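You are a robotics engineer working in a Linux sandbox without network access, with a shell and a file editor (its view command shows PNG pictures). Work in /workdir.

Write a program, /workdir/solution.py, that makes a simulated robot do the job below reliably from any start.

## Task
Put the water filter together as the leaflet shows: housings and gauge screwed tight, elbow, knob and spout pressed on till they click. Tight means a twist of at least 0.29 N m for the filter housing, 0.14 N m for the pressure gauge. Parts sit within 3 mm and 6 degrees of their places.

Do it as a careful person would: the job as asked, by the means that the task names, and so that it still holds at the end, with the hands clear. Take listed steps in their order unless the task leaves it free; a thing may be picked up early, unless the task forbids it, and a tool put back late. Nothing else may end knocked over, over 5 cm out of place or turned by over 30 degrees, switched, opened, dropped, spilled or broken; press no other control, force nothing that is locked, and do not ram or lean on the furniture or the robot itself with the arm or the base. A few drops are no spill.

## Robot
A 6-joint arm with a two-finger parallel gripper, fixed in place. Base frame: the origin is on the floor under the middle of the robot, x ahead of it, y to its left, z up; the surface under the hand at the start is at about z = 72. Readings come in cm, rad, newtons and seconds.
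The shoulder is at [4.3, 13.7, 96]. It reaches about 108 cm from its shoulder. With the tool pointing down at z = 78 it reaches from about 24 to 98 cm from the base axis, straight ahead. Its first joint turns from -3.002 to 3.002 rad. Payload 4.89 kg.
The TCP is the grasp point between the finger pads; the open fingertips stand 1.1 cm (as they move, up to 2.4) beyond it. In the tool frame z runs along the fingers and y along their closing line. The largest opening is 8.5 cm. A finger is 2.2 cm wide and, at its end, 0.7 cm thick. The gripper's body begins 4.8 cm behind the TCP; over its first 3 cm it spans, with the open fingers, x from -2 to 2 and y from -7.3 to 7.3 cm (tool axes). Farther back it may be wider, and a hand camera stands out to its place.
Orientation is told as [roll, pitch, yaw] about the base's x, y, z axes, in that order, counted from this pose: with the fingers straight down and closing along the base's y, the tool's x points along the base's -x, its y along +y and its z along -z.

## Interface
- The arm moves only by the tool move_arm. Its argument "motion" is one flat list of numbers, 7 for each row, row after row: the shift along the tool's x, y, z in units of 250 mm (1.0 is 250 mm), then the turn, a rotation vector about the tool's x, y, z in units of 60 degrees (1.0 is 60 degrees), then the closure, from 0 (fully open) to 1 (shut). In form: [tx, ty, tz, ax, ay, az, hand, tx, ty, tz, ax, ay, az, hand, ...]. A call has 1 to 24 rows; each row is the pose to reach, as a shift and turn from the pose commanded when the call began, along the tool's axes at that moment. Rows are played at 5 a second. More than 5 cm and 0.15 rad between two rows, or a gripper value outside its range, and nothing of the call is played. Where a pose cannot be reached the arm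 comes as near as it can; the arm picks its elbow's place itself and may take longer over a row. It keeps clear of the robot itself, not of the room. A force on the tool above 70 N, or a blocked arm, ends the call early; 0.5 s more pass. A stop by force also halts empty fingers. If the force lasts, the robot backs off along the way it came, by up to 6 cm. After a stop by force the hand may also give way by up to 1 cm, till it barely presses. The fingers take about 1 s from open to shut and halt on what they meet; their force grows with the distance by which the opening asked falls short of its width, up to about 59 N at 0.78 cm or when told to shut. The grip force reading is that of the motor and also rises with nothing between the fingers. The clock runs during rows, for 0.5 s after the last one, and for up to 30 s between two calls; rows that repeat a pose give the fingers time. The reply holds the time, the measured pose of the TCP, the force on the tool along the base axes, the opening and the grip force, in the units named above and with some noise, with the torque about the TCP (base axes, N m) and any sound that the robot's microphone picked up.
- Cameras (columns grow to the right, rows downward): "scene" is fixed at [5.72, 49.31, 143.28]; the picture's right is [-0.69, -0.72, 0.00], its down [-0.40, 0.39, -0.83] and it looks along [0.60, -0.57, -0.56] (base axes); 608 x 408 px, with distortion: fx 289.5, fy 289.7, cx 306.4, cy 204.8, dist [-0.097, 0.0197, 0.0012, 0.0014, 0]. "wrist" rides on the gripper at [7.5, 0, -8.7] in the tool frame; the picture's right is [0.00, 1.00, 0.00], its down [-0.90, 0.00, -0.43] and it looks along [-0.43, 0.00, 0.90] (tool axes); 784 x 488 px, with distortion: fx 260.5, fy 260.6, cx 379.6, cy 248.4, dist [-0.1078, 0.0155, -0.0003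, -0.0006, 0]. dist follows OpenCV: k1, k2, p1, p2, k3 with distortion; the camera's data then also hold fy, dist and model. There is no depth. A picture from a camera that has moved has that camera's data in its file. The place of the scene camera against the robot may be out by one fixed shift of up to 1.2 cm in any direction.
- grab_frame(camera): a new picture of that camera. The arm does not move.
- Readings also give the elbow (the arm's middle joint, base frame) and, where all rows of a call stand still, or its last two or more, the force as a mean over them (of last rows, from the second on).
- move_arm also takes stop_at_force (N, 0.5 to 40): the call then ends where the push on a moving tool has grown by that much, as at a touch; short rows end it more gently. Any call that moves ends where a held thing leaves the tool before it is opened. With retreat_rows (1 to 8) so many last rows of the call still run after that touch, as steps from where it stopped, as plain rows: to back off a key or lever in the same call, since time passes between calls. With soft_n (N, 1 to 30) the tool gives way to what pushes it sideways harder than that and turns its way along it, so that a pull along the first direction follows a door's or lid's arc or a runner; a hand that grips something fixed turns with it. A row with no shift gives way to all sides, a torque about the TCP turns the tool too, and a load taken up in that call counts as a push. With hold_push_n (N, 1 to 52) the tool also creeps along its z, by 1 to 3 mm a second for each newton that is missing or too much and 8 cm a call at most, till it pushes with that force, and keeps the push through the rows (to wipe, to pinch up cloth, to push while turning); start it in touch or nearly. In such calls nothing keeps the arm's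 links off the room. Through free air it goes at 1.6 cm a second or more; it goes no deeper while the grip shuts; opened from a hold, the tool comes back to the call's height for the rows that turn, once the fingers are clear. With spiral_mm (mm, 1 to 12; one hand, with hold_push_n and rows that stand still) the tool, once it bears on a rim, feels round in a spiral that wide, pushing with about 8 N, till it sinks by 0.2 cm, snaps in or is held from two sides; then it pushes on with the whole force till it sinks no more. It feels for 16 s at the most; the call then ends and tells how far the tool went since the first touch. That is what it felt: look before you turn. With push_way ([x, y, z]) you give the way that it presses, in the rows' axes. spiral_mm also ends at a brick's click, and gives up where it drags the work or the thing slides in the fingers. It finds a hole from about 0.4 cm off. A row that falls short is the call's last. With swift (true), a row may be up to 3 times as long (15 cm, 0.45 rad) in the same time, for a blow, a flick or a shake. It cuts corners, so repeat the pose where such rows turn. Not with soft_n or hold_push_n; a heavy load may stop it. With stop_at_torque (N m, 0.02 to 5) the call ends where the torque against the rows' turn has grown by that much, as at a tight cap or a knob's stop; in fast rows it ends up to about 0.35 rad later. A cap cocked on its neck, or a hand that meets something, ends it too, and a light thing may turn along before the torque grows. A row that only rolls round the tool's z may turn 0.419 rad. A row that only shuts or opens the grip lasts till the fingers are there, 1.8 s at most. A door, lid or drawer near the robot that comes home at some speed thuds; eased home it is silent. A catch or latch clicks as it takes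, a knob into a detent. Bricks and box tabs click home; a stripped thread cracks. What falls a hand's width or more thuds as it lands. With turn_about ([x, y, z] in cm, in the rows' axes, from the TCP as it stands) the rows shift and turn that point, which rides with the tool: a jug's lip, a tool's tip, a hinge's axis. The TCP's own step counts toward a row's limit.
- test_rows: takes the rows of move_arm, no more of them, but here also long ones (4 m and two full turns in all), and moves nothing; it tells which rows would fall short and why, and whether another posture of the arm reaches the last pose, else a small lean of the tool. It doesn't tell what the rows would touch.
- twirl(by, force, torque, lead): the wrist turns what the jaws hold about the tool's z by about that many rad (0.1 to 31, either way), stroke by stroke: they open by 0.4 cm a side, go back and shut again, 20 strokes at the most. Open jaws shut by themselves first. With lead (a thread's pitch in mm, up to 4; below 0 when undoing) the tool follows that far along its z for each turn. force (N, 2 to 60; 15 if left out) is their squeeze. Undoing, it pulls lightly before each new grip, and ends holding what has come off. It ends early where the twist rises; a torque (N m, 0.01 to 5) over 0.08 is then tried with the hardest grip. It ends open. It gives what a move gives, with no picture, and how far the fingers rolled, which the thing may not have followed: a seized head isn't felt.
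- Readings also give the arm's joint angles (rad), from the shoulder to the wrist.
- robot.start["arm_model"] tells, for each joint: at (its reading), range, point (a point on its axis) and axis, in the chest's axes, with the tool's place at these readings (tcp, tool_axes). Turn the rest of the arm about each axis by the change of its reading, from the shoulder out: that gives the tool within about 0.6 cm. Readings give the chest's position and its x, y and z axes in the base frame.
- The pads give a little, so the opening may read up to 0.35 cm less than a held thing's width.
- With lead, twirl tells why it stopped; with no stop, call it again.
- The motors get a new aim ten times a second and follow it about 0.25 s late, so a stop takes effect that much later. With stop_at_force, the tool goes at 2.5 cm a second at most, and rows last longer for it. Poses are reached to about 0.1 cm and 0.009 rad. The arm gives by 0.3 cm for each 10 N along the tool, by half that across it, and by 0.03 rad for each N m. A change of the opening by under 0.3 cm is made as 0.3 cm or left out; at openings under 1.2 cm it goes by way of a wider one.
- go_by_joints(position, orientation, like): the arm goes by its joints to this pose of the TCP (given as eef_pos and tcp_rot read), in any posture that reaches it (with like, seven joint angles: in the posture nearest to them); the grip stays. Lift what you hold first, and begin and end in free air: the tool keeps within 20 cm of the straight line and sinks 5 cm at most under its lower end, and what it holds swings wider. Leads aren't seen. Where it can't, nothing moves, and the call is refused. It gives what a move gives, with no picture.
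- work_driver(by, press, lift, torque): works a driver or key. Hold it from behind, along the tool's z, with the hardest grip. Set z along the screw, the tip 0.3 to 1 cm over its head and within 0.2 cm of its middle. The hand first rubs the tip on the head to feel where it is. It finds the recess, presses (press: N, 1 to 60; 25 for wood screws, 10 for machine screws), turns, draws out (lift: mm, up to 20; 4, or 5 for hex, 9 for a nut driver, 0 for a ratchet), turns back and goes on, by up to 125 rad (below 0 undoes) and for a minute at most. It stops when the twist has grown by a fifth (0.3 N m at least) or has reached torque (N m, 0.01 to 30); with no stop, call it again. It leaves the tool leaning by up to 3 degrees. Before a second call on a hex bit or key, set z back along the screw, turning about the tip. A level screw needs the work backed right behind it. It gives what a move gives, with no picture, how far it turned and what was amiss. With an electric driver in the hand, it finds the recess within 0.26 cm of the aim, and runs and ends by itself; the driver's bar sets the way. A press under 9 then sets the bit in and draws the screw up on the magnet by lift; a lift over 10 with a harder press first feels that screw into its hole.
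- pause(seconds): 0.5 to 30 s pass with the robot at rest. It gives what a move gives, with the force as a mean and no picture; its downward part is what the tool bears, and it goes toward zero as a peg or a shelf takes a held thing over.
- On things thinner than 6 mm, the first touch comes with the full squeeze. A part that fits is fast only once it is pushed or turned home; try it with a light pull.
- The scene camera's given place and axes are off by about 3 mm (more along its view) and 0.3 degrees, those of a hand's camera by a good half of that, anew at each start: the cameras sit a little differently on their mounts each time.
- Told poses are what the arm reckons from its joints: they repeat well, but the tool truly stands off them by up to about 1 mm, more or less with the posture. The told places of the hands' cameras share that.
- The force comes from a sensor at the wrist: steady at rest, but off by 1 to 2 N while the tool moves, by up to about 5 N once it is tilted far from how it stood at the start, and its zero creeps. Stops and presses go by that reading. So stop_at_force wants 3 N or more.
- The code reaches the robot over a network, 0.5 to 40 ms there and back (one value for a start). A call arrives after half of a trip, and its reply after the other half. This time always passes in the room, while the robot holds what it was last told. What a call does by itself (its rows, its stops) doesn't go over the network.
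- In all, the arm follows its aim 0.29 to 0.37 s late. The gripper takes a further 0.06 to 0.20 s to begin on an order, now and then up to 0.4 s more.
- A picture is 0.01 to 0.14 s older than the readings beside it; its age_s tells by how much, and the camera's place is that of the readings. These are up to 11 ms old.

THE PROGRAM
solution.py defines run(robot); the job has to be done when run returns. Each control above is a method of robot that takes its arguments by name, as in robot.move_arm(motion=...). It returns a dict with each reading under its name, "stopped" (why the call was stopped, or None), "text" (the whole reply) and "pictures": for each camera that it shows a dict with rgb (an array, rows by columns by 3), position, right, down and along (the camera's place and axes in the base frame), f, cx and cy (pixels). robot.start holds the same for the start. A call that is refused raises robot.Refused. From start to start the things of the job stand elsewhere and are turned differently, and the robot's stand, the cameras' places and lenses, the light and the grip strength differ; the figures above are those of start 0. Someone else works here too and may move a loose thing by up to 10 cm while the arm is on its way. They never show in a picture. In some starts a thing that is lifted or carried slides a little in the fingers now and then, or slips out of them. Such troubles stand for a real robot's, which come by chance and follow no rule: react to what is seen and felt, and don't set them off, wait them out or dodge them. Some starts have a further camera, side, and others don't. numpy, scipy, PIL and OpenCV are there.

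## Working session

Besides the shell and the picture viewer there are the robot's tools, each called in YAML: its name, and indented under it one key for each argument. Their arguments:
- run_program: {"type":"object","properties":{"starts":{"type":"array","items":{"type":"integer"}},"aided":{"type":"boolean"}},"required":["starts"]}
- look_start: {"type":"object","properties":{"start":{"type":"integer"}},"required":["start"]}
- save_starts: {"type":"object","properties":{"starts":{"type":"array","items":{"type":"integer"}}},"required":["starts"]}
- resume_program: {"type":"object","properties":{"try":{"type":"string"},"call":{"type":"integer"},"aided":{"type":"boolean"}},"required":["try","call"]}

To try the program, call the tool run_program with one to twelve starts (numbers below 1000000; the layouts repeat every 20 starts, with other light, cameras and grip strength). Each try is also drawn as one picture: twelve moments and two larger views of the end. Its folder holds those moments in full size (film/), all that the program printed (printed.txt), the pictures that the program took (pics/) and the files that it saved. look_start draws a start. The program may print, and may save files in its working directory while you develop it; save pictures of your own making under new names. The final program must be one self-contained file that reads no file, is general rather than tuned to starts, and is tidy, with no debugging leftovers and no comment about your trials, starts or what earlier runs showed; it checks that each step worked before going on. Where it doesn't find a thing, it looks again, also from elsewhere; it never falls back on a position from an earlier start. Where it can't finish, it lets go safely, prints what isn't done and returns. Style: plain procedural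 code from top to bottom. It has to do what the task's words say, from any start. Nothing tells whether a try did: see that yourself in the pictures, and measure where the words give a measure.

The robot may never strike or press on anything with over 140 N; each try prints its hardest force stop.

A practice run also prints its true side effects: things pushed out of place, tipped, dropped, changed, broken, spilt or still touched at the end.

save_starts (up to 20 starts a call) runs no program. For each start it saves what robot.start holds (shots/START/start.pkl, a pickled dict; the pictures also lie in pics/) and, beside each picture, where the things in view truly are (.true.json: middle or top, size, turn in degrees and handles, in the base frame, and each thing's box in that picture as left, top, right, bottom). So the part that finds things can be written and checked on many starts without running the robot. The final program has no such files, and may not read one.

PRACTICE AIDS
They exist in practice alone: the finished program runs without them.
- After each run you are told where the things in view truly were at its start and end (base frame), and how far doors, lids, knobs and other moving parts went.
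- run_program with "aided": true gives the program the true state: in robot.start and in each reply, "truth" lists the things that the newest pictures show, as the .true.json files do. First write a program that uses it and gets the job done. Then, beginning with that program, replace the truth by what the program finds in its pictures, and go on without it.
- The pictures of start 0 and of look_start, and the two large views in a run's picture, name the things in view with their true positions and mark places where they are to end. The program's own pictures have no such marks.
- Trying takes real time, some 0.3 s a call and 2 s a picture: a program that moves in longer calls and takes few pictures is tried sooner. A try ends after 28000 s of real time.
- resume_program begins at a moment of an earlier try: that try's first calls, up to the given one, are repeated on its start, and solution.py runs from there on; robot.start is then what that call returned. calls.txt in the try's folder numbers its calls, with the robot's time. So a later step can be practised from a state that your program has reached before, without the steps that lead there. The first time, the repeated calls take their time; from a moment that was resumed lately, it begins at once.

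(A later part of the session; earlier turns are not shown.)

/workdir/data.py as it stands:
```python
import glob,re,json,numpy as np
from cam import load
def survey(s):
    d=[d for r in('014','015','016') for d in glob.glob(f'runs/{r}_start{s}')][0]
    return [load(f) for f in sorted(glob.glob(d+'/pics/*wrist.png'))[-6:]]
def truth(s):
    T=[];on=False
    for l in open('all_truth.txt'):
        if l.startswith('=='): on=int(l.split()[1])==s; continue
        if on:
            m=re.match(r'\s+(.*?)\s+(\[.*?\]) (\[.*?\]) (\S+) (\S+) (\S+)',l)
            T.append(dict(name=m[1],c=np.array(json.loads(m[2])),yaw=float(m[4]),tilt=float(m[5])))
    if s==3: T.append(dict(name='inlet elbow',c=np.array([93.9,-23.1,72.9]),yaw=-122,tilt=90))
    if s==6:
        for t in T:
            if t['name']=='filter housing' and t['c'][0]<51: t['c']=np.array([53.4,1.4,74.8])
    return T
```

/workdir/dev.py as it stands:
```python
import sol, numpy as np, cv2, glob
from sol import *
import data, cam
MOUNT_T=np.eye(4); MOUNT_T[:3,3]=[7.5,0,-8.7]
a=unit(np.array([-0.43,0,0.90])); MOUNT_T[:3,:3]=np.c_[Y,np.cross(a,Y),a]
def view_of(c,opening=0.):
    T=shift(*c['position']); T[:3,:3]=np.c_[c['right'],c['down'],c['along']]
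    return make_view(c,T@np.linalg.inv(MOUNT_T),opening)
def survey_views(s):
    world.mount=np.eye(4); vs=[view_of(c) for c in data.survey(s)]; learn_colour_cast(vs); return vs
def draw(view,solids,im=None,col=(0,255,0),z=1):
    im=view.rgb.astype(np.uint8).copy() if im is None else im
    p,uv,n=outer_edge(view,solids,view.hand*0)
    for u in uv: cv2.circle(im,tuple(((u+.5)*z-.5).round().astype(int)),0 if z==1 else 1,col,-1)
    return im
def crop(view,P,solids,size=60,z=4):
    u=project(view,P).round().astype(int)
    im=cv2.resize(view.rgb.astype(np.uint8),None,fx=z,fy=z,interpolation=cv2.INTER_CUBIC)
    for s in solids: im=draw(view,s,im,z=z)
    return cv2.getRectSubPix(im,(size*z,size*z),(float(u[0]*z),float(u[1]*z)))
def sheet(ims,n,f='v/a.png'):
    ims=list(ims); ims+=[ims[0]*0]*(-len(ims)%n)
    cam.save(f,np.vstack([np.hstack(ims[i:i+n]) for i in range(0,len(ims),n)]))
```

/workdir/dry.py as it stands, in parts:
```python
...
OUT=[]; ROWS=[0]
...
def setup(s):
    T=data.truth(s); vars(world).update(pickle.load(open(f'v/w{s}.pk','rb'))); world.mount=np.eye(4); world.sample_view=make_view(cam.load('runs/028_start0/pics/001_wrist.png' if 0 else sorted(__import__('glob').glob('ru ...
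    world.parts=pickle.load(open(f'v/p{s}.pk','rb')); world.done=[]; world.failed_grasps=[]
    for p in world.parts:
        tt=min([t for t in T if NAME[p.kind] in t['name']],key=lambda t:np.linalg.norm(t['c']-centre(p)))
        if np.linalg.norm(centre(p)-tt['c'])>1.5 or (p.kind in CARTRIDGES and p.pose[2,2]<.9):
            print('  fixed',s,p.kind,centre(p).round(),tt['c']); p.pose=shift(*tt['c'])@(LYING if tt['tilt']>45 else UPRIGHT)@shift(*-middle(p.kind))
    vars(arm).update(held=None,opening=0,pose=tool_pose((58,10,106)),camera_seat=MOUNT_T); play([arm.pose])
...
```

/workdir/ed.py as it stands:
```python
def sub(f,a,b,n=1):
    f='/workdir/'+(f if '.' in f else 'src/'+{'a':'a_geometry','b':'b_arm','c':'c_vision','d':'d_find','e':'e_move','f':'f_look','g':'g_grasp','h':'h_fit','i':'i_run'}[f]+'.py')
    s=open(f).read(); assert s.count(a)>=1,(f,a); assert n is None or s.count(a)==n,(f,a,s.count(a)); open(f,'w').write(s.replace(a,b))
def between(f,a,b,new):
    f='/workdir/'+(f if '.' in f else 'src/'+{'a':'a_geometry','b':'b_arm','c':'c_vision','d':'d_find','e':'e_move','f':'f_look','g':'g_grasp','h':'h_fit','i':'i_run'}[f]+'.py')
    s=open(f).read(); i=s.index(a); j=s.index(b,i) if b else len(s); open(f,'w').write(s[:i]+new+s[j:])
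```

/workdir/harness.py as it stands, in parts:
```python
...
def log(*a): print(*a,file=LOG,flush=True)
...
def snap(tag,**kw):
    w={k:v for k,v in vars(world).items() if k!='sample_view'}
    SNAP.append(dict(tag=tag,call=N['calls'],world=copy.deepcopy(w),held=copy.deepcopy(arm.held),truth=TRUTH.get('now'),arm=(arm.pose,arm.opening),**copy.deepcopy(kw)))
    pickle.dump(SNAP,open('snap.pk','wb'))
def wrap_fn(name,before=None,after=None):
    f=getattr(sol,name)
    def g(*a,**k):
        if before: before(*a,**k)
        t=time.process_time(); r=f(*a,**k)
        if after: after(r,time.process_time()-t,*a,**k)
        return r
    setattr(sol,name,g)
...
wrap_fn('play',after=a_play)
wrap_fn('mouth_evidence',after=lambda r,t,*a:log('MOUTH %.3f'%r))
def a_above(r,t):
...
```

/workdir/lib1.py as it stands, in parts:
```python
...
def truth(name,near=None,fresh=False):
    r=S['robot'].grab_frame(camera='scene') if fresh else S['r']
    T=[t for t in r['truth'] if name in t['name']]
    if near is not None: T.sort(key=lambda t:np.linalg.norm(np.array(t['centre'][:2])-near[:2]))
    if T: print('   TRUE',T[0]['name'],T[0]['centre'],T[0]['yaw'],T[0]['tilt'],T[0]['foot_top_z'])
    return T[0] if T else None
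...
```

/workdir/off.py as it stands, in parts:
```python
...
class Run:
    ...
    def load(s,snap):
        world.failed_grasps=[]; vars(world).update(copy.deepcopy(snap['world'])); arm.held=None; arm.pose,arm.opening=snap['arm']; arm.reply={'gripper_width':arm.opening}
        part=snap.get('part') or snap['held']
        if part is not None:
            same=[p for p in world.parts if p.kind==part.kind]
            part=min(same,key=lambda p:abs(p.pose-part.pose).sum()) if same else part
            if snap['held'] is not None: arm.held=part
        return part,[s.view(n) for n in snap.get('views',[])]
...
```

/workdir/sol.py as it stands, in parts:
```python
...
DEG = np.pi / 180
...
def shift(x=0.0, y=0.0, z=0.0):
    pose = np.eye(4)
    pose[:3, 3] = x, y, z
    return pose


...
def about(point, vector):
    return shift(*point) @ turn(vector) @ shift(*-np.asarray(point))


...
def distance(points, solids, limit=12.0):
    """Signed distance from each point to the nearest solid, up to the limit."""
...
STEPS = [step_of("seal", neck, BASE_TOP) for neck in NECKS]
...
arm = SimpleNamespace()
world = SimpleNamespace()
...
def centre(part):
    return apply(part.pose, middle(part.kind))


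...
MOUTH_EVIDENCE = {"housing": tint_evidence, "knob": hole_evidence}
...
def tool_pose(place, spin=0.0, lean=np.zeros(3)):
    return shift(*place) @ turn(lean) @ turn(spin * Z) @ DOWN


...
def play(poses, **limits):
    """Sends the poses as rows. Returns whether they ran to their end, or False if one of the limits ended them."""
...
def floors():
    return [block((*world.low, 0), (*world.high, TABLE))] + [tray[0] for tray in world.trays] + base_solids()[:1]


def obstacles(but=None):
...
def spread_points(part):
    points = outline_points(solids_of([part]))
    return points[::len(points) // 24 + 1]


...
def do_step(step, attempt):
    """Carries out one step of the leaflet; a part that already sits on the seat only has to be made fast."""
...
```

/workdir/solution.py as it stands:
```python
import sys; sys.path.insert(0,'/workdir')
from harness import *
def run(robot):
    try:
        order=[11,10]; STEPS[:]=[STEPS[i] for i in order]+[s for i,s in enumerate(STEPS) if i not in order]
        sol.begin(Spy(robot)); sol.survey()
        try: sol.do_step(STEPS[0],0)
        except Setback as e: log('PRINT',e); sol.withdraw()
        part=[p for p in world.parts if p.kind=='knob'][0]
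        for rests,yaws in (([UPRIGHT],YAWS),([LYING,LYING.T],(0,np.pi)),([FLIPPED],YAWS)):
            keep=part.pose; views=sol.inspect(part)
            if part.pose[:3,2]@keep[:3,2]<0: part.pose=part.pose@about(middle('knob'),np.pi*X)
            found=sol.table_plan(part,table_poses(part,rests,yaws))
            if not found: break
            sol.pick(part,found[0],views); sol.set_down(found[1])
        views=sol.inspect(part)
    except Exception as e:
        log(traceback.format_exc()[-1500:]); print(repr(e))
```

```bash
cd /workdir && python - <<'E'
from ed import *
sub('harness.py',"wrap_fn('mouth_evidence',after=lambda r,t,*a:log('MOUTH %.3f'%r))","for k,n in (('housing','tint_evidence'),('knob','hole_evidence')):\n    wrap_fn(n,after=lambda r,t,*a:log('MOUTH %.3f'%r)); sol.MOUTH_EVIDENCE[k]=getattr(sol,n)")
E
cat dry2.py; cat rd.sh; cat dry.py
```

```text
"""all rests of all kinds, at free places"""
import sys; sys.argv=sys.argv[:1]+['none']+sys.argv[1:]
__name__='x'; exec(open('dry.py').read())
sol.feel=lambda g,*a: not play([g])
rng=np.random.default_rng(int(sys.argv[2]))
for s in map(int,sys.argv[2:]):
    setup(s); saved=pickle.dumps(world.parts)
    for kind in ['gauge','knob','elbow']:
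      rests=RESTS[kind]+([FLIPPED] if kind in('knob','housing') else [])
      for ri,rest in enumerate(rests):
        n=[st.kind for st in STEPS].index(kind); world.done=STEPS[:n]; world.parts=[p for p in pickle.loads(saved) if p.kind in [st.kind for st in STEPS[n:]]]
        part=[p for p in world.parts if p.kind==kind][0]; world.parts=[p for p in world.parts if p.kind!=kind or p is part]
        place=free_places(part)[rng.integers(3)]; part.pose=shift(*place)@resting(kind,rest,rng.uniform(0,7))
        OUT.clear(); arm.held=None; play([tool_pose((58,10,106))])
        try: sol.do_step(STEPS[n],0); r='ok'
        except Setback as e: r='**%s'%e
        print(s,kind,ri,r,' '.join(o for o in OUT if '(' in o)[:100],flush=True)
export OMP_NUM_THREADS=1; (python3 dry.py $(seq 0 9) > v/o1 2>&1 & python3 dry.py $(seq 10 19) > v/o2 2>&1; wait); cat v/o1 v/o2
"""kinematic dry run of the planner on the 20 layouts"""
from dev import *
import time,sys,pickle,traceback
f2=lambda v:'['+' '.join('%.0f'%x for x in np.ravel(v))+']'
NAME={'seal':'housing seal','housing':'filter housing','gauge':'gauge','knob':'knob','elbow':'elbow','spout':'spout','sediment':'sediment','carbon':'carbon','softener':'softener'}
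OUT=[]; ROWS=[0]
def play(poses,**k):
    if len(poses): arm.pose=arm.measured=poses[-1]
    ROWS[0]+=len(poses)+2.5
    arm.reply={'gripper_width':arm.held.hold.width if arm.held else arm.opening,'contact_force':[0,0,0]}; return True
def inspect(part):
    vp=viewpoints(spread_points(part),3,part)
    if len(vp)<3: OUT.append('**%d views'%len(vp))
    for p in vp: travel(p); set_opening(0)
    return []
tl=lambda P:'%.0f/%.0f'%(np.degrees(np.arccos(np.clip(-P[2,2],-1,1))),np.degrees(lean_and_spin(P)[1]))
import cam
def pick(part,grasp,views):
    set_opening(grasp.hold.opening); travel(grasp.pose@shift(z=-APPROACH)); move(grasp.pose)
    part.grip,part.hold=np.linalg.inv(grasp.pose)@part.pose,grasp.hold; arm.held=part; set_opening(grasp.hold.grip)
    if VERB or part.kind in KEYED: OUT.append('h%d %s'%([h is grasp.hold for h in HANDLES[part.kind]].index(True),tl(grasp.pose)))
def set_down(goal):
    sol.lift(); travel(holding_at(shift(z=LIFT)@goal)); move(holding_at(goal)); OUT.append('(down %s%s)'%('U' if goal[2,2]>.9 else 'L',f2(goal[:2,3]))); let_go()
def slide_on(step):
    move(at_height(LANDING[step.kind]))
    if step.kind in KEYED: OUT.append('on '+tl(arm.pose))
def fin(step):
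    if step.kind in THREADS:
        lo,hi=free_sweep(step)
        if hi-lo<70*DEG: OUT.append('**sweep %.0f'%np.degrees(hi-lo))
    if step.kind in THREADS: back_away()
for n,f in dict(play=play,inspect=inspect,pick=pick,set_down=set_down,slide_on=slide_on,push_seal_down=fin,screw_home=fin,press_home=lambda st:OUT.append('press '+tl(arm.pose)),look=lambda:None,check_grip=lambda v:None,follow_base=lambda:travel(tool_pose((min(world.base[0,3]-2,86),world.base[1,3],103)))).items(): setattr(sol,n,f)
VERB=0
_dc=sol.push_clear
def dc(p): r=_dc(p); OUT.append('(drag %s)'%r); return r
sol.push_clear=dc
def setup(s):
    T=data.truth(s); vars(world).update(pickle.load(open(f'v/w{s}.pk','rb'))); world.mount=np.eye(4); world.sample_view=make_view(cam.load('runs/028_start0/pics/001_wrist.png' if 0 else sorted(__import__('glob').glob('runs/028_start0/pics/*wrist.png'))[1]),pickle.load(open('runs/028_start0/views.pk','rb'))[0]['tool'],0.)
    world.parts=pickle.load(open(f'v/p{s}.pk','rb')); world.done=[]; world.failed_grasps=[]
    for p in world.parts:
        tt=min([t for t in T if NAME[p.kind] in t['name']],key=lambda t:np.linalg.norm(t['c']-centre(p)))
        if np.linalg.norm(centre(p)-tt['c'])>1.5 or (p.kind in CARTRIDGES and p.pose[2,2]<.9):
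            print('  fixed',s,p.kind,centre(p).round(),tt['c']); p.pose=shift(*tt['c'])@(LYING if tt['tilt']>45 else UPRIGHT)@shift(*-middle(p.kind))
    vars(arm).update(held=None,opening=0,pose=tool_pose((58,10,106)),camera_seat=MOUNT_T); play([arm.pose])
def scatter(s,kind,rng):
    part=[p for p in world.parts if p.kind==kind][0]
    for _ in range(500):
        xy=rng.uniform((50,world.low[1]+4),(min(world.high[0]-5,97),20))
        if np.hypot(*xy)>106: continue
        rest={'elbow':[LYING,LYING.T][rng.integers(2)],'spout':[LYING,LYING.T][rng.integers(2)],'housing':LYING}.get(kind,UPRIGHT)
        if kind in CARTRIDGES+['gauge','knob'] and rng.random()<.3: rest=LYING
        pose=shift(*xy,float(floor_under(np.r_[xy,0.])))@resting(kind,rest,rng.uniform(0,7))
        pts=outline_points(placed(pose,SHAPES[kind]))
        if distance(pts+.05*Z,obstacles(but=part)+floors()[1:]).min()>0 and distance(centre(SimpleNamespace(kind=kind,pose=pose))[None],world.leaflet+base_solids()).min()>3 and not(abs(xy[1]-world.leaflet[1][0][1,3])<21 and xy[0]>world.base[0,3]): part.pose=pose; return part
if __name__=='__main__' and sys.argv[1]=='r':
  for s in map(int,sys.argv[3:]):
    setup(s); saved=pickle.dumps(world.parts); rng=np.random.default_rng(s)
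    for kind in sys.argv[2].split(','):
        n=[st.kind for st in STEPS].index(kind); world.done=STEPS[:n]; world.parts=[p for p in pickle.loads(saved) if p.kind in [st.kind for st in STEPS[n:]]]
        if kind=='housing': world.parts=[p for p in world.parts if p.kind!='housing' or p is [q for q in world.parts if q.kind=='housing'][0]]
        part=scatter(s,kind,rng); c=centre(part); ax=part.pose[:3,2].round(1); OUT.clear(); arm.held=None; play([tool_pose((58,10,106))]); pickle.dump(vars(world),open(f'v/r_{s}_{kind}_{len(OUT)}.pk','wb')) if 0 else 0
        try: sol.do_step(STEPS[n],0); r='ok%d'%sum('down' in o for o in OUT)
        except Setback as e: r='**%s %s wall %.0f %.0f axis %s %s'%(e,f2(c),c[1]-world.low[1],world.high[0]-c[0],ax,' '.join(OUT)[:150])
        print(s,kind[:4],r,end=' | ' if '**' not in r else '\n',flush=True)
elif __name__=='__main__':
  for s in map(int,sys.argv[1:]):
    setup(s); t=time.time(); OUT.clear(); ROWS[0]=0
    for step in STEPS:
        OUT.append('|'+step.kind[:4])
        try: sol.do_step(step,0)
        except Setback as e:
            part=arm.held or sorted([p for p in world.parts if p.kind==step.kind],key=lambda part: -round(part.pose[2, 2]))[0]
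            OUT.append('**'+str(e)+f2(centre(part))+' wall %.0f %.0f'%(world.low[1],world.high[0])); arm.held=None; world.parts=[p for p in world.parts if p is not part]; world.done.append(step); play([tool_pose((58,10,106))])
    txt=' '.join(OUT)
    import re
    print(s,'%.0fs %.0fsim'%(time.time()-t,ROWS[0]/5),re.sub(r'\|\w+ (?=\|)','',txt),flush=True)
```

```bash
cd /workdir && time sh rd.sh 2>&1 | cut -c1-330
```

```text
0 43s 490sim |hous (down U[56 18]) |hous (down L[56 13]) (down U[56 18]) |gaug (down U[56 18]) |knob press 12/-1 |elbo h0 1/70 (down L[60 8]) h0 35/90 (down U[60 6]) h0 12/-31 on 12/-1 press 12/-1 |spou h2 45/-16 on 46/-74 h0 0/14 press 5/-1
1 44s 518sim |carb (down U[58 7]) |hous (down U[68 9]) |hous (down L[54 9]) (down U[68 9]) |knob press 12/-12 |elbo h0 55/-104 (down U[54 3]) h0 12/137 on 12/2 press 12/2 |spou h2 35/-13 on 55/118 h0 0/32 press 5/2
2 37s 461sim |hous (down U[58 17]) |hous (down U[58 17]) |knob press 12/-0 |elbo h6 12/-88 (down L[54 12]) h0 35/-90 (down U[48 1]) h0 12/-30 on 12/-0 press 12/-0 |spou h2 35/-47 on 55/-0 h0 0/-90 press 5/-0
3 38s 444sim |hous (down U[58 -8]) |knob press 12/-15 |elbo h0 12/-29 (down L[54 -6]) h0 35/-90 (down U[54 -5]) h0 12/-45 on 12/0 press 12/0 |spou h1 35/-25 on 56/-74 h0 0/15 press 5/0
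4 36s 488sim |sedi (down U[56 3]) |hous (down U[68 1]) |knob press 24/-24 |elbo h6 24/-11 (down L[54 3]) h0 45/90 on 45/-5 press 45/-5 |spou h1 15/-7 (down L[52 3]) h2 35/-90 on 55/-5 h0 0/-95 press 5/-5
5 46s 480sim |hous (down U[58 14]) |hous (down U[58 14]) |knob press 12/-15 |elbo h5 27/48 (down L[58 15]) h1 24/-76 (down U[58 14]) h0 12/-105 on 12/0 press 12/0 |spou h1 15/-7 (down L[54 -5]) h2 35/90 on 55/0 h0 0/-90 press 5/0
6 38s 439sim |hous (down U[78 24]) |knob press 12/-30 |elbo h0 1/-20 (down L[52 -12]) h0 45/-90 (down U[52 -13]) h0 12/120 on 12/0 press 12/0 |spou h1 45/-22 on 43/180 h0 0/90 press 5/0
7 35s 460sim |hous (down U[52 16]) |hous (down U[52 16]) |knob press 24/-15 |elbo h0 35/-32 (down U[56 -1]) h0 12/-15 on 12/0 press 12/0 |spou h2 24/-48 (down L[54 6]) h2 35/-90 on 55/0 h0 0/-90 press 5/0
8 43s 492sim |hous (down U[64 13]) |knob press 12/3 |elbo (drag True) (drag True) h5 51/21 (down L[56 14]) h0 35/90 (down U[52 4]) h0 12/-14 on 12/1 press 12/1 |spou h2 35/-96 on 50/119 h0 0/31 press 5/1
9 43s 458sim |hous (down U[58 6]) |knob press 24/-7 |elbo h6 1/-77 (down L[52 12]) h0 35/-90 (down U[56 -1]) h0 12/-41 on 12/4 press 12/4 |spou h1 24/-19 (down L[54 6]) h2 35/-90 on 55/4 h0 0/-86 press 5/4
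10 39s 387sim |knob press 12/-16 |elbo h4 35/-26 (down U[58 -2]) h0 12/134 on 12/-1 press 12/-1 |spou h2 45/-47 on 47/118 h0 0/29 press 5/-1
11 43s 491sim |soft (down U[56 -2]) |hous (down U[60 12]) |hous (down U[58 12]) |knob press 12/-15 |elbo h6 24/-88 (down L[58 12]) h0 35/-90 (down U[52 1]) h0 12/-30 on 12/0 press 12/0 |spou h2 0/-64 (down L[54 8]) h2 35/-90 on 55/-15 h0 0/75 press 5/0
  fixed 12 carbon [ 98. -28.  74.] [ 79.9 -44.9  77.8]
12 55s 376sim |knob press 12/-25 |elbo (drag False) **the elbow cannot be gripped[81 -30 73] wall -59 103 |spou h6 12/-57 (down L[60 -6]) h2 35/90 on 55/-5 h0 0/-95 press 5/-5
13 33s 422sim |hous (down U[62 -1]) |hous (down U[62 -1]) |knob press 12/-15 |elbo h0 35/-47 (down U[52 0]) h0 12/-30 on 12/0 press 12/0 |spou h2 45/93 on 43/-15 h0 0/75 press 5/0
14 43s 438sim |hous (down U[66 7]) |knob press 12/-15 |elbo h2 35/-8 (down U[54 0]) h0 12/-30 on 12/-0 press 12/-0 |spou h1 0/-53 (down L[52 7]) h2 35/-90 on 55/-0 h0 0/-90 press 5/-0
  fixed 15 housing [96. 39. 75.] [95.3 36.4 74.8]
15 41s 436sim |hous (down L[54 7]) (down U[62 1]) |knob press 12/-15 |elbo h0 35/-97 (down U[54 -2]) h0 12/-30 on 12/-0 press 12/-0 |spou h2 35/-36 on 56/-90 h0 0/-0 press 5/-0
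16 42s 467sim |hous (down U[62 11]) |hous (down U[70 7]) |knob press 35/-15 |elbo h0 45/-16 (down U[54 1]) h0 12/135 on 12/0 press 12/0 |spou h6 12/-67 (down L[64 15]) h2 35/-90 on 55/0 h0 0/-90 press 5/0
17 42s 467sim |hous (down U[62 13]) |knob press 24/-15 |elbo h0 24/-59 (down L[52 3]) h0 35/90 (down U[52 1]) h0 12/-30 on 12/0 press 12/0 |spou h1 0/-93 (down L[54 8]) h2 35/-90 on 55/-15 h0 0/75 press 5/0
18 52s 485sim |hous (down U[58 5]) |knob press 35/-15 |elbo (drag True) h6 1/-100 (down L[58 3]) h0 35/-90 (down U[48 -6]) h0 12/-45 on 12/-0 press 12/-0 |spou h1 15/2 (down L[52 -3]) h2 35/-90 on 55/-0 h0 0/-90 press 5/-0
19 45s 455sim |soft (down U[62 8]) |hous (down U[48 4]) |knob press 35/-6 |elbo h0 1/-13 (down L[52 0]) h0 35/-90 (down U[52 1]) h0 12/-25 on 12/5 press 12/5 |spou h1 35/-12 on 54/5 h0 0/-85 press 5/5
real	7m15.640s
user	13m54.071s
sys	0m0.587s
```

```bash
cd /workdir && ./L 031_start32 | grep -A22 "STEP 11" | cut -c1-170; cat > t24.py <<'E'
import sys; sys.argv=['x','none']
__name__='x'; exec(open('dry.py').read())
setup(12); n=11; world.done=STEPS[:n]; world.parts=[p for p in world.parts if p.kind in ('elbow','spout')]
part=[p for p in world.parts if p.kind=='elbow'][0]
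print(part.pose.round(2), world.base[:2,3], [t[0][0][:3,3].round(1) for t in world.trays], [centre(p).round(1) for p in world.parts])
print([t for t in data.truth(12) if 'elbow' in t['name'] or 'tray' in t['name']])
print(distance(spread_points(part),obstacles(but=part)).min(), distance(spread_points(part),floors()).min())
R=pickle.load(open('runs/031_start32/snap.pk','rb'))
s=[x for x in R if x['tag']=='inspect' and x['part'].kind=='elbow'][0]; print(s['part'].pose.round(2),[t[0][0][:3,3].round(1) for t in s['world']['trays']])
E
python t24.py
```

```text
STEP 11 elbow call 755 cpu 121
INSPECT 2s elbow c[81.40 -29.73 73.49] tilt 89.7 head 158.9 ERR[0.30 0.07 -0.01] ttilt 90.0 tyaw -20.0 merit 2.21 sup 0.63 agr 0.78 [127, 128, 129]
PLAN none 0.7s
PLAN none 0.7s
PLAN 0.7s hold [0.70 0.00 1.60] cost 3.26 tilt 35 spin -21 -> [62.50 8.18 73.00] tilt 32 spin 0
HOVER True elbow c[81.40 -29.74 73.51] tilt 89.7 head 158.3 ERR[0.30 0.06 0.01] ttilt 90.0 tyaw -20.0 sup 0.65 agr 0.65/0.73 130
REF elbow c[81.40 -29.74 73.51] tilt 89.7 head 158.3 ERR[0.30 0.06 0.01] ttilt 90.0 tyaw -20.0 w 3.24
GRIP 132 kept elbow c[62.07 6.58 75.98] tilt 89.8 head 179.9 ERR[0.27 0.08 -0.02] ttilt 90.0 tyaw 1.0
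INSPECT 2s elbow c[61.77 6.55 72.91] tilt 90.8 head 178.7 ERR[0.07 0.05 0.01] ttilt 90.0 tyaw 1.0 merit 2.17 sup 0.59 agr 0.79 [133, 134, 135]
PLAN none 0.8s
PLAN 0.2s hold [0.65 0.00 2.40] cost 1.17 tilt 35 spin 89 -> [53.61 -5.74 72.00] tilt 56 spin -51
HOVER True elbow c[61.77 6.56 72.94] tilt 91.7 head 179.9 ERR[0.07 0.06 0.04] ttilt 90.0 tyaw 1.0 sup 0.59 agr 0.80/0.80 136
REF elbow c[61.81 6.56 72.94] tilt 91.7 head 179.9 ERR[0.11 0.06 0.04] ttilt 90.0 tyaw 1.0 w 3.33
GRIP 138 kept elbow c[54.01 -5.46 76.50] tilt 0.2 head 39.5 ERR[-0.09 -0.06 -0.10] ttilt 2.0 tyaw -135.0
INSPECT 1s elbow c[54.00 -5.48 73.59] tilt 0.0 head 44.8 ERR[-0.10 -0.08 -0.01] ttilt 0.0 tyaw -136.0 merit 2.28 sup 0.73 agr 0.80 [139, 140, 141]
PLAN 0.1s hold [0.65 0.00 2.40] cost 0.56 tilt 12 spin -45 -> [72.37 4.50 75.90] tilt 12 spin -6
HOVER True elbow c[54.02 -5.46 73.57] tilt 0.0 head 45.1 ERR[-0.08 -0.06 -0.03] ttilt 0.0 tyaw -136.0 sup 0.73 agr 0.84/0.83 142
REF elbow c[54.04 -5.44 73.57] tilt 0.0 head 45.1 ERR[-0.06 -0.04 -0.03] ttilt 0.0 tyaw -136.0 w 3.27
BASE sup 0.76 seen [75.76 -7.10] -5.48 known [75.75 -7.08] -5.61 ([75.6, -7.1], -96.0)
GRIP 145 kept elbow c[72.44 5.02 81.30] tilt 0.3 head 84.6 ERR[0.04 -0.08 -0.00] ttilt 0.0 tyaw -97.0
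LANDED 75.89
NOTE 864 None snap [-3.50 -0.50 32.10] 
PRESSED snap
  fixed 12 carbon [ 98. -28.  74.] [ 79.9 -44.9  77.8]
[[-9.300e-01  1.000e-02 -3.600e-01  8.207e+01]
 [ 3.600e-01  3.000e-02 -9.300e-01 -2.865e+01]
 [-0.000e+00 -1.000e+00 -4.000e-02  7.336e+01]
 [ 0.000e+00  0.000e+00  0.000e+00  1.000e+00]] [75.47897575 -7.15162149] [array([68.1, 23.4, 72.3]), array([ 68.5, -35.4,  72.3])] [array([ 81. , -30. ,  73.3]), array([ 71.8, -52.8,  72.9])]
[{'name': 'draining tray', 'c': array([68.3, 23.6, 72.7]), 'yaw': -92.0, 'tilt': 0.0}, {'name': 'inlet elbow', 'c': array([ 81.1, -29.8,  73.5]), 'yaw': -20.0, 'tilt': 90.0}]
0.244389655261406 -0.291212254791688
[[-9.300e-01  5.000e-02 -3.600e-01  8.244e+01]
 [ 3.600e-01 -3.000e-02 -9.300e-01 -2.842e+01]
 [-5.000e-02 -1.000e+00  1.000e-02  7.351e+01]
 [ 0.000e+00  0.000e+00  0.000e+00  1.000e+00]] [array([68.4, 23.6, 72.3]), array([ 68.8, -35.6,  72.3])]
```

```bash
cd /workdir && cat > dry3.py <<'E'
"""perturbed places of elbow and spout: can the first move be planned?"""
import sys; A=sys.argv[1:]; sys.argv=sys.argv[:1]+['none']
__name__='x'; exec(open('dry.py').read())
sol.feel=lambda g,*a: not play([g])
for s in map(int,A):
    setup(s); saved=pickle.dumps(world.parts); rng=np.random.default_rng(s); T=data.truth(s)
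    for kind in ['elbow','spout']:
      res=[]
      for k in range(3):
        n=[st.kind for st in STEPS].index(kind); world.done=STEPS[:n]; world.parts=[p for p in pickle.loads(saved) if p.kind in [st.kind for st in STEPS[n:]]]
        part=[p for p in world.parts if p.kind==kind][0]
        t=[t for t in T if kind in t['name']][0]
        if kind=='elbow': part.pose=shift(*t['c']-centre(part))@part.pose
        part.pose=shift(*rng.normal(0,(.2,.2,.04)))@about(centre(part),rng.normal(0,1.5*DEG,3))@part.pose
        OUT.clear(); arm.held=None; play([tool_pose((58,10,106))])
        try: sol.do_step(STEPS[n],0); r='ok%d/%d'%(sum('down' in o for o in OUT),sum('drag' in o for o in OUT))
        except Setback as e: r='**%s'%e
        res.append(r)
      print(s,kind,res,flush=True)
E
export OMP_NUM_THREADS=1; nohup python3 dry3.py 12 8 18 $(seq 0 7) 9 10 11 13 14 15 16 17 19 > v/o3 2>&1 &
cd /workdir; cp sol.py solution.py
```

```text
(no output)
```

run_program:
  starts: [40,41,42,49,50,53,54]

```text
start 40: the program ran to its end; ended at 1431 s after 892 calls; force stops 0; side effects: none; picture: runs/034_start40/film.png
truly, at the start (base frame, cm): filter base middle [81.6, 14.9, 75.4], turned -91.0 degrees; housing seal middle [68.0, 49.6, 73.6], turned -87.0 degrees; sediment cartridge middle [78.5, -8.3, 77.8], turned -18.0 degrees; housing seal middle [68.4, 42.5, 73.6], turned -87.0 degrees; carbon cartridge middle [72.8, -20.7, 77.8], turned -150.0 degrees; housing seal middle [68.7, 35.4, 73.6], turned -87.0 degrees; softener cartridge middle [67.9, 21.3, 77.2], turned 59.0 degrees; filter housing middle [56.4, 21.3, 74.8], turned -161.0 degrees; filter housing middle [76.4, 42.9, 79.0], turned -87.0 degrees; filter housing middle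 [77.6, 50.5, 75.4], turned -108.0 degrees; inlet elbow middle [67.2, 12.4, 72.9], turned 160.0 degrees; pressure gauge middle [87.6, -20.6, 73.6], turned 65.0 degrees; valve knob middle [67.4, -7.6, 73.7], turned -1.0 degrees; swan spout middle [78.8, -30.9, 72.8], turned 174.0 degrees; draining tray middle [69.8, -15.2, 72.9], turned -88.0 degrees
truly, at the end (base frame, cm): filter base middle [81.5, 14.8, 75.4], turned -91.0 degrees; housing seal middle [84.3, 5.9, 75.7], turned -89.0 degrees; sediment cartridge middle [84.4, 23.6, 82.3], turned 11.0 degrees; housing seal middle [84.3, 14.8, 75.7], turned -149.0 degrees; carbon cartridge middle [84.3, 14.8, 82.3], turned -121.0 degrees; housing seal middle [84.5, 23.6, 75.7], turned -149.0 degrees; softener cartridge middle [84.2, 6.0, 82.3], turned 43.0 degrees; filter housing middle [84.3, 14.8, 82.4], turned -170.0 degrees; filter housing middle [84.5, 23.6, 82.4], turned -93.0 degrees; filter housing middle [84.2, 6.0, 82.4], turned 141.0 degrees; inlet elbow middle [67.2, 12.4, 72.9], turned 160.0 degrees; pressure gauge middle [87.6, -20.6, 73.6], turned 65.0 degrees; valve knob middle [67.4, -7.6, 73.7], turned -1.0 degrees; swan spout middle [78.8, -30.9, 72.8], turned 174.0 degrees
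Step 10: the gauge has moved
Step 10: the gauge has moved
Step 10: the gauge has moved
Step 10: the gauge has moved
Step 10: the gauge has moved
Step 10: the gauge has moved
Not fitted: gauge, knob, elbow, spout

start 41: the program ran to its end; ended at 1601 s after 1035 calls; force stops 0; side effects: none; picture: runs/034_start41/film.png
truly, at the start (base frame, cm): filter base middle [86.3, 11.8, 75.4], turned -88.0 degrees; housing seal middle [74.2, 49.5, 73.6], turned -90.0 degrees; sediment cartridge middle [85.1, -21.9, 77.8], turned 136.0 degrees; housing seal middle [74.2, 42.4, 73.6], turned -90.0 degrees; carbon cartridge middle [87.4, -32.5, 77.2], turned 150.0 degrees; housing seal middle [74.2, 35.3, 73.6], turned -90.0 degrees; softener cartridge middle [70.5, 13.2, 77.2], turned -7.0 degrees; filter housing middle [89.8, 42.8, 75.4], turned 84.0 degrees; filter housing middle [82.2, 42.4, 79.0], turned -90.0 degrees; filter housing middle [56.1, 22.2, 74.8], turned 90.0 degrees; inlet elbow middle [74.3, 19.9, 72.9], turned -14.0 degrees; pressure gauge middle [80.9, -8.4, 74.3], turned 38.0 degrees; valve knob middle [76.1, -20.7, 73.7], turned -112.0 degrees; swan spout middle [94.9, -18.7, 73.4], turned -132.0 degrees; draining tray middle [78.7, 42.4, 72.7], turned -90.0 degrees
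truly, at the end (base frame, cm): filter base middle [86.3, 11.8, 75.4], turned -88.0 degrees; housing seal middle [89.1, 11.9, 75.7], turned -87.0 degrees; sediment cartridge middle [88.7, 20.7, 82.3], turned 168.0 degrees; housing seal middle [88.8, 20.7, 75.7], turned -134.0 degrees; carbon cartridge middle [89.1, 11.9, 82.3], turned -123.0 degrees; housing seal middle [89.4, 3.1, 75.7], turned -122.0 degrees; softener cartridge middle [89.4, 3.2, 82.3], turned -20.0 degrees; filter housing middle [89.4, 3.1, 82.4], turned 143.0 degrees; filter housing middle [88.8, 20.7, 82.4], turned -107.0 degrees; filter housing middle [89.1, 11.9, 82.4], turned -29.0 degrees; inlet elbow middle [81.5, 23.5, 77.4], turned -88.0 degrees; pressure gauge middle [81.7, 16.1, 77.5], turned -20.0 degrees; valve knob middle [82.0, 7.3, 76.9], turned -49.0 degrees; swan spout middle [79.8, 0.4, 82.7], turned -88.0 degrees
Step 9: the part slipped out of the fingers
Step 12: the elbow has moved
The water filter is put together.

start 42: the program ran to its end; ended at 1760 s after 1064 calls; force stops 0; side effects: none; picture: runs/034_start42/film.png
truly, at the start (base frame, cm): filter base middle [71.8, 9.4, 75.4], turned -90.0 degrees; housing seal middle [59.0, 43.9, 73.6], turned -88.0 degrees; sediment cartridge middle [58.2, -37.4, 77.2], turned 45.0 degrees; housing seal middle [59.3, 36.8, 73.6], turned -88.0 degrees; carbon cartridge middle [74.6, -27.3, 77.8], turned -170.0 degrees; housing seal middle [59.5, 29.7, 73.6], turned -88.0 degrees; softener cartridge middle [92.5, -13.9, 77.2], turned -165.0 degrees; filter housing middle [74.7, 37.7, 75.4], turned -119.0 degrees; filter housing middle [67.3, 37.1, 79.0], turned -88.0 degrees; filter housing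 middle [54.3, 14.9, 74.8], turned 152.0 degrees; inlet elbow middle [82.7, -31.4, 72.9], turned 92.0 degrees; pressure gauge middle [55.7, -0.6, 73.7], turned -73.0 degrees; valve knob middle [70.7, -14.1, 73.7], turned -156.0 degrees; swan spout middle [62.7, -15.0, 73.4], turned -38.0 degrees; draining tray middle [63.7, -20.6, 72.9], turned -90.0 degrees
truly, at the end (base frame, cm): filter base middle [71.7, 9.4, 75.4], turned -90.0 degrees; housing seal middle [74.6, 0.6, 75.7], turned -104.0 degrees; sediment cartridge middle [74.6, 18.2, 82.3], turned 91.0 degrees; housing seal middle [74.5, 9.4, 75.7], turned -76.0 degrees; carbon cartridge middle [74.5, 9.4, 82.3], turned -139.0 degrees; housing seal middle [74.5, 18.2, 75.7], turned -147.0 degrees; softener cartridge middle [74.5, 0.6, 82.3], turned 133.0 degrees; filter housing middle [74.5, 0.6, 82.4], turned 93.0 degrees; filter housing middle [74.5, 18.2, 82.4], turned -109.0 degrees; filter housing middle [74.5, 9.4, 82.4], turned 117.0 degrees; inlet elbow middle [67.4, 21.2, 77.4], turned -92.0 degrees; pressure gauge middle [67.3, 13.8, 77.5], turned -51.0 degrees; valve knob middle [67.3, 5.0, 76.9], turned 130.0 degrees; swan spout middle [64.8, -1.8, 82.7], turned -90.0 degrees; leaflet middle [89.2, 12.4, 85.3], turned -90.0 degrees
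Step 12: the elbow has moved
Step 12: the part slipped out of the fingers
The water filter is put together.

start 49: the program ran to its end; ended at 1488 s after 918 calls; force stops 0; side effects: none; picture: runs/034_start49/film.png
truly, at the start (base frame, cm): filter base middle [71.0, 8.0, 75.4], turned -86.0 degrees; housing seal middle [56.9, 45.8, 73.6], turned -92.0 degrees; sediment cartridge middle [84.9, -17.6, 77.2], turned 92.0 degrees; housing seal middle [56.7, 38.7, 73.6], turned -92.0 degrees; carbon cartridge middle [67.5, -29.7, 77.8], turned 145.0 degrees; housing seal middle [56.4, 31.6, 73.6], turned -92.0 degrees; softener cartridge middle [71.9, -19.6, 77.8], turned 25.0 degrees; filter housing middle [71.9, 46.1, 79.0], turned -121.0 degrees; filter housing middle [64.7, 38.4, 79.0], turned -92.0 degrees; filter housing middle [53.3, 16.8, 74.8], turned 141.0 degrees; inlet elbow middle [61.1, -17.0, 73.5], turned 105.0 degrees; pressure gauge middle [51.6, 0.6, 73.7], turned 143.0 degrees; valve knob middle [74.2, -29.1, 73.7], turned -141.0 degrees; swan spout middle [66.8, -36.3, 72.8], turned -9.0 degrees; draining tray middle [61.5, -20.9, 72.9], turned -94.0 degrees
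truly, at the end (base frame, cm): filter base middle [71.0, 7.9, 75.4], turned -86.0 degrees; housing seal middle [74.4, -0.7, 75.7], turned -101.0 degrees; sediment cartridge middle [73.2, 16.8, 82.3], turned 126.0 degrees; housing seal middle [73.2, 16.9, 75.7], turned -131.0 degrees; carbon cartridge middle [73.8, 8.1, 82.3], turned 179.0 degrees; housing seal middle [73.8, 8.2, 75.7], turned -106.0 degrees; softener cartridge middle [74.4, -0.7, 82.3], turned 42.0 degrees; filter housing middle [73.8, 8.1, 82.4], turned -164.0 degrees; filter housing middle [73.2, 16.9, 82.4], turned -107.0 degrees; filter housing middle [74.4, -0.7, 82.4], turned -26.0 degrees; inlet elbow middle [65.8, 19.5, 77.4], turned -87.0 degrees; pressure gauge middle [66.3, 12.0, 77.5], turned 152.0 degrees; valve knob middle [66.9, 3.3, 76.9], turned -137.0 degrees; swan spout middle [64.9, -3.7, 82.7], turned -86.0 degrees; leaflet middle [89.2, 12.4, 85.3], turned -90.0 degrees
Step 1: the part slipped out of the fingers
The water filter is put together.

start 50: the program ran to its end; ended at 1310 s after 824 calls; force stops 0; side effects: none; picture: runs/034_start50/film.png
truly, at the start (base frame, cm): filter base middle [76.8, -0.7, 75.4], turned -91.0 degrees; housing seal middle [63.4, 34.9, 73.6], turned -94.0 degrees; sediment cartridge middle [87.8, -41.8, 77.2], turned -36.0 degrees; housing seal middle [62.8, 27.8, 73.6], turned -94.0 degrees; carbon cartridge middle [64.2, -47.7, 77.2], turned 166.0 degrees; housing seal middle [62.3, 20.7, 73.6], turned -94.0 degrees; softener cartridge middle [75.6, -34.8, 77.8], turned 165.0 degrees; filter housing middle [78.3, 35.0, 79.0], turned -35.0 degrees; filter housing middle [70.8, 27.2, 79.0], turned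 -94.0 degrees; filter housing middle [74.3, 19.4, 79.0], turned -94.0 degrees; inlet elbow middle [59.6, 3.6, 72.9], turned 65.0 degrees; pressure gauge middle [58.5, -9.5, 73.7], turned -61.0 degrees; valve knob middle [65.4, -8.2, 73.1], turned 33.0 degrees; swan spout middle [66.3, -29.9, 73.4], turned -57.0 degrees; draining tray middle [67.3, 27.5, 72.7], turned -94.0 degrees
truly, at the end (base frame, cm): filter base middle [76.8, -0.7, 75.4], turned -91.0 degrees; housing seal middle [79.5, -9.6, 75.7], turned -109.0 degrees; sediment cartridge middle [79.7, 8.1, 82.3], turned -8.0 degrees; housing seal middle [79.6, -0.8, 75.7], turned -154.0 degrees; carbon cartridge middle [79.5, -0.8, 82.3], turned -164.0 degrees; housing seal middle [79.8, 8.0, 75.7], turned -137.0 degrees; softener cartridge middle [79.4, -9.6, 82.3], turned 180.0 degrees; filter housing middle [79.5, -9.6, 82.4], turned -85.0 degrees; filter housing middle [79.6, -0.8, 82.4], turned -144.0 degrees; filter housing middle [79.7, 8.0, 82.4], turned -84.0 degrees; inlet elbow middle [72.5, 11.2, 77.4], turned -91.0 degrees; pressure gauge middle [72.5, 3.7, 77.5], turned -32.0 degrees; valve knob middle [72.4, -5.1, 76.9], turned 34.0 degrees; swan spout middle [69.8, -11.9, 82.7], turned -90.0 degrees; draining tray middle [67.3, 27.5, 72.7], turned -94.0 degrees
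The water filter is put together.

start 53: the program ran to its end; ended at 1580 s after 971 calls; force stops 0; side effects: none; picture: runs/034_start53/film.png
truly, at the start (base frame, cm): filter base middle [77.2, 3.4, 75.4], turned -90.0 degrees; housing seal middle [64.2, 39.5, 73.6], turned -90.0 degrees; sediment cartridge middle [65.1, -0.3, 77.2], turned 103.0 degrees; housing seal middle [64.2, 32.4, 73.6], turned -90.0 degrees; carbon cartridge middle [76.9, -31.2, 77.8], turned 169.0 degrees; housing seal middle [64.2, 25.3, 73.6], turned -90.0 degrees; softener cartridge middle [57.6, 3.8, 77.2], turned 138.0 degrees; filter housing middle [80.4, 35.2, 75.4], turned 104.0 degrees; filter housing middle [72.2, 32.4, 79.0], turned -90.0 degrees; filter housing middle [60.4, 13.4, 74.8], turned -38.0 degrees; inlet elbow middle [70.6, -19.1, 73.5], turned -137.0 degrees; pressure gauge middle [53.4, -3.7, 73.7], turned -77.0 degrees; valve knob middle [69.3, -40.3, 73.1], turned -85.0 degrees; swan spout middle [62.3, -14.6, 73.9], turned 89.0 degrees; draining tray middle [64.8, -23.1, 72.9], turned -91.0 degrees
truly, at the end (base frame, cm): filter base middle [77.1, 3.4, 75.4], turned -90.0 degrees; housing seal middle [79.9, -5.4, 75.7], turned -104.0 degrees; sediment cartridge middle [79.9, 12.1, 82.3], turned 118.0 degrees; housing seal middle [80.0, 3.4, 75.7], turned -133.0 degrees; carbon cartridge middle [79.9, 3.4, 82.3], turned -177.0 degrees; housing seal middle [80.0, 12.2, 75.7], turned -133.0 degrees; softener cartridge middle [79.9, -5.4, 82.3], turned 138.0 degrees; filter housing middle [80.0, -5.4, 82.4], turned -177.0 degrees; filter housing middle [79.9, 12.2, 82.4], turned -110.0 degrees; filter housing middle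 [79.9, 3.4, 82.4], turned -49.0 degrees; inlet elbow middle [72.7, 15.3, 77.4], turned -90.0 degrees; pressure gauge middle [72.7, 7.8, 77.5], turned -56.0 degrees; valve knob middle [72.7, -1.0, 76.9], turned -55.0 degrees; swan spout middle [70.3, -7.8, 82.7], turned -90.0 degrees; draining tray middle [68.7, 32.4, 72.7], turned -90.0 degrees; leaflet middle [94.2, 7.4, 85.3], turned -90.0 degrees
The water filter is put together.

start 54: the program ran to its end; ended at 1337 s after 829 calls; force stops 0; side effects: none; picture: runs/034_start54/film.png
truly, at the start (base frame, cm): filter base middle [82.2, 3.4, 75.4], turned -90.0 degrees; housing seal middle [68.3, 40.9, 73.6], turned -92.0 degrees; sediment cartridge middle [78.2, -23.9, 77.8], turned -176.0 degrees; housing seal middle [68.0, 33.8, 73.6], turned -92.0 degrees; carbon cartridge middle [97.1, -28.9, 77.2], turned -161.0 degrees; housing seal middle [67.7, 26.6, 73.6], turned -92.0 degrees; softener cartridge middle [94.5, -18.0, 77.2], turned 10.0 degrees; filter housing middle [70.2, 16.7, 78.4], turned 98.0 degrees; filter housing middle [76.0, 33.4, 79.0], turned -92.0 degrees; filter housing middle [67.4, 3.2, 74.8], turned 157.0 degrees; inlet elbow middle [58.7, 0.9, 72.9], turned -98.0 degrees; pressure gauge middle [57.5, 9.5, 73.7], turned -24.0 degrees; valve knob middle [68.9, -8.9, 73.1], turned -51.0 degrees; swan spout middle [81.5, -29.9, 73.4], turned -42.0 degrees; draining tray middle [73.7, -25.6, 72.9], turned -90.0 degrees; leaflet middle [99.2, 7.4, 85.3], turned -90.0 degrees
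truly, at the end (base frame, cm): filter base middle [82.1, 3.4, 75.4], turned -90.0 degrees; housing seal middle [85.0, 3.4, 75.7], turned 180.0 degrees; sediment cartridge middle [84.9, 12.1, 82.3], turned -145.0 degrees; housing seal middle [85.0, -5.4, 75.7], turned -121.0 degrees; carbon cartridge middle [84.9, 3.4, 82.3], turned -145.0 degrees; housing seal middle [84.9, 12.2, 75.7], turned -135.0 degrees; softener cartridge middle [85.0, -5.4, 82.3], turned 71.0 degrees; filter housing middle [84.9, 3.4, 82.4], turned 64.0 degrees; filter housing middle [84.9, 12.2, 82.4], turned -111.0 degrees; filter housing middle [85.0, -5.4, 82.4], turned 145.0 degrees; inlet elbow middle [77.7, 15.2, 77.4], turned -91.0 degrees; pressure gauge middle [77.7, 7.8, 77.5], turned -22.0 degrees; valve knob middle [77.7, -1.0, 76.9], turned -50.0 degrees; swan spout middle [75.3, -7.8, 82.7], turned -90.0 degrees
The water filter is put together.
```

```bash
cd /workdir; cat v/o3; grep -n gauge all_truth.txt | head -3 | cut -c1-300; ls runs/034_start40; ls runs/034_start40/pics | wc -l; tail -60 runs/034_start40/calls.txt | cut -c1-150; python - <<'E'
import data
print([t for t in data.truth(0) if 'gauge' in t['name']])
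E
```

```text
  fixed 12 carbon [ 98. -28.  74.] [ 79.9 -44.9  77.8]
12 elbow ['ok2/1', 'ok2/0', 'ok2/0']
12 spout ['ok1/0', 'ok1/0', 'ok1/0']
8 elbow ['ok2/2', 'ok2/2', 'ok2/3']
8 spout ['ok0/0', 'ok0/0', 'ok0/0']
18 elbow ['ok2/0', 'ok2/0', 'ok2/0']
18 spout ['ok1/0', 'ok1/0', 'ok1/0']
0 elbow ['ok1/0', 'ok2/0', 'ok1/0']
0 spout ['ok0/0', 'ok0/0', 'ok0/0']
1 elbow ['ok1/0', 'ok1/0', 'ok1/0']
1 spout ['ok0/0', 'ok0/0', 'ok0/0']
2 elbow ['ok2/0', 'ok2/0', 'ok2/0']
2 spout ['ok0/0', 'ok0/0', 'ok0/0']
3 elbow ['ok2/0', 'ok2/0', 'ok2/0']
3 spout ['ok0/0', 'ok0/0', 'ok0/0']
4 elbow ['ok1/0', '**the elbow cannot be gripped', '**the elbow cannot be brought upright']
4 spout ['ok1/0', 'ok1/0', 'ok1/0']
5 elbow ['ok1/0', 'ok1/0', 'ok2/0']
5 spout ['ok0/0', 'ok0/0', 'ok0/0']
6 elbow ['ok2/0', 'ok2/0', 'ok2/0']
6 spout ['ok0/0', 'ok0/0', 'ok0/0']
7 elbow ['ok2/0', 'ok2/0', 'ok1/0']
7 spout ['ok1/0', 'ok1/0', 'ok1/0']
9 elbow ['ok2/0', 'ok2/0', 'ok1/0']
9 spout ['ok1/0', 'ok1/0', 'ok1/0']
10 elbow ['ok2/0', 'ok1/0', 'ok1/0']
10 spout ['ok0/0', 'ok0/0', 'ok0/0']
11 elbow ['ok2/0', 'ok2/0', 'ok2/0']
11 spout ['ok1/0', 'ok1/0', 'ok1/0']
13 elbow ['ok1/0', 'ok1/0', 'ok1/0']
13 spout ['ok0/0', 'ok0/0', 'ok0/0']
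14 elbow ['ok2/0', 'ok1/0', 'ok1/0']
14 spout ['ok1/0', 'ok1/0', 'ok1/0']
  fixed 15 housing [96. 39. 75.] [95.3 36.4 74.8]
15 elbow ['ok1/0', 'ok1/0', 'ok1/0']
15 spout ['ok0/0', 'ok0/0', 'ok0/0']
16 elbow ['ok1/0', 'ok1/0', 'ok1/0']
16 spout ['ok1/0', 'ok0/0', 'ok0/0']
17 elbow ['ok2/0', 'ok2/0', 'ok2/0']
17 spout ['ok1/0', 'ok1/0', 'ok1/0']
19 elbow ['ok2/0', 'ok2/0', 'ok2/0']
19 spout ['ok0/0', 'ok1/0', 'ok0/0']
11:  pressure gauge      [87.6, -20.6, 73.6] [4.0, 4.0, 3.4] 65.0 60 70.7 
26:  pressure gauge      [80.9, -8.4, 74.3] [4.0, 4.0, 3.4] 38.0 0 72.6 
43:  pressure gauge      [55.7, -0.6, 73.7] [4.0, 4.0, 3.4] -73.0 0 72.0 
calls.txt
film
film.png
pics
printed.txt
solution.py
420
833 1326.0 s move_arm
834 1331.3 s move_arm
835 1332.9 s move_arm
836 1332.9 s grab_frame
837 1335.2 s move_arm
838 1335.2 s grab_frame
839 1337.3 s move_arm
840 1338.3 s move_arm
841 1338.3 s grab_frame
842 1339.9 s move_arm
843 1339.9 s grab_frame
844 1342.0 s move_arm
845 1343.0 s move_arm
846 1343.0 s grab_frame
847 1345.1 s move_arm
848 1345.1 s grab_frame
849 1349.4 s move_arm
850 1350.4 s move_arm
851 1350.4 s grab_frame
852 1352.7 s move_arm
853 1352.7 s grab_frame
854 1354.8 s move_arm
855 1354.8 s grab_frame
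856 1356.8 s move_arm
857 1356.8 s grab_frame
858 1359.1 s move_arm
859 1360.1 s move_arm
860 1360.1 s grab_frame
861 1362.4 s move_arm
862 1363.4 s move_arm
863 1363.4 s grab_frame
864 1368.2 s move_arm
865 1368.2 s grab_frame
866 1371.1 s move_arm
867 1372.1 s move_arm
868 1372.1 s grab_frame
869 1374.4 s move_arm
870 1374.4 s grab_frame
871 1378.3 s move_arm
872 1379.4 s move_arm
873 1379.4 s grab_frame
874 1402.8 s move_arm
875 1403.8 s move_arm
876 1403.8 s grab_frame
877 1406.2 s move_arm
878 1406.2 s grab_frame
879 1408.5 s move_arm
880 1409.5 s move_arm
881 1409.5 s grab_frame
882 1411.4 s move_arm
883 1411.4 s grab_frame
884 1414.0 s move_arm
885 1415.1 s move_arm
886 1420.1 s move_arm
887 1421.7 s move_arm
888 1421.7 s grab_frame
889 1422.8 s move_arm
890 1424.3 s move_arm
891 1429.3 s move_arm
892 1430.5 s move_arm
[{'name': 'pressure gauge', 'c': array([ 87.6, -20.6,  73.6]), 'yaw': 65.0, 'tilt': 60.0}]
```

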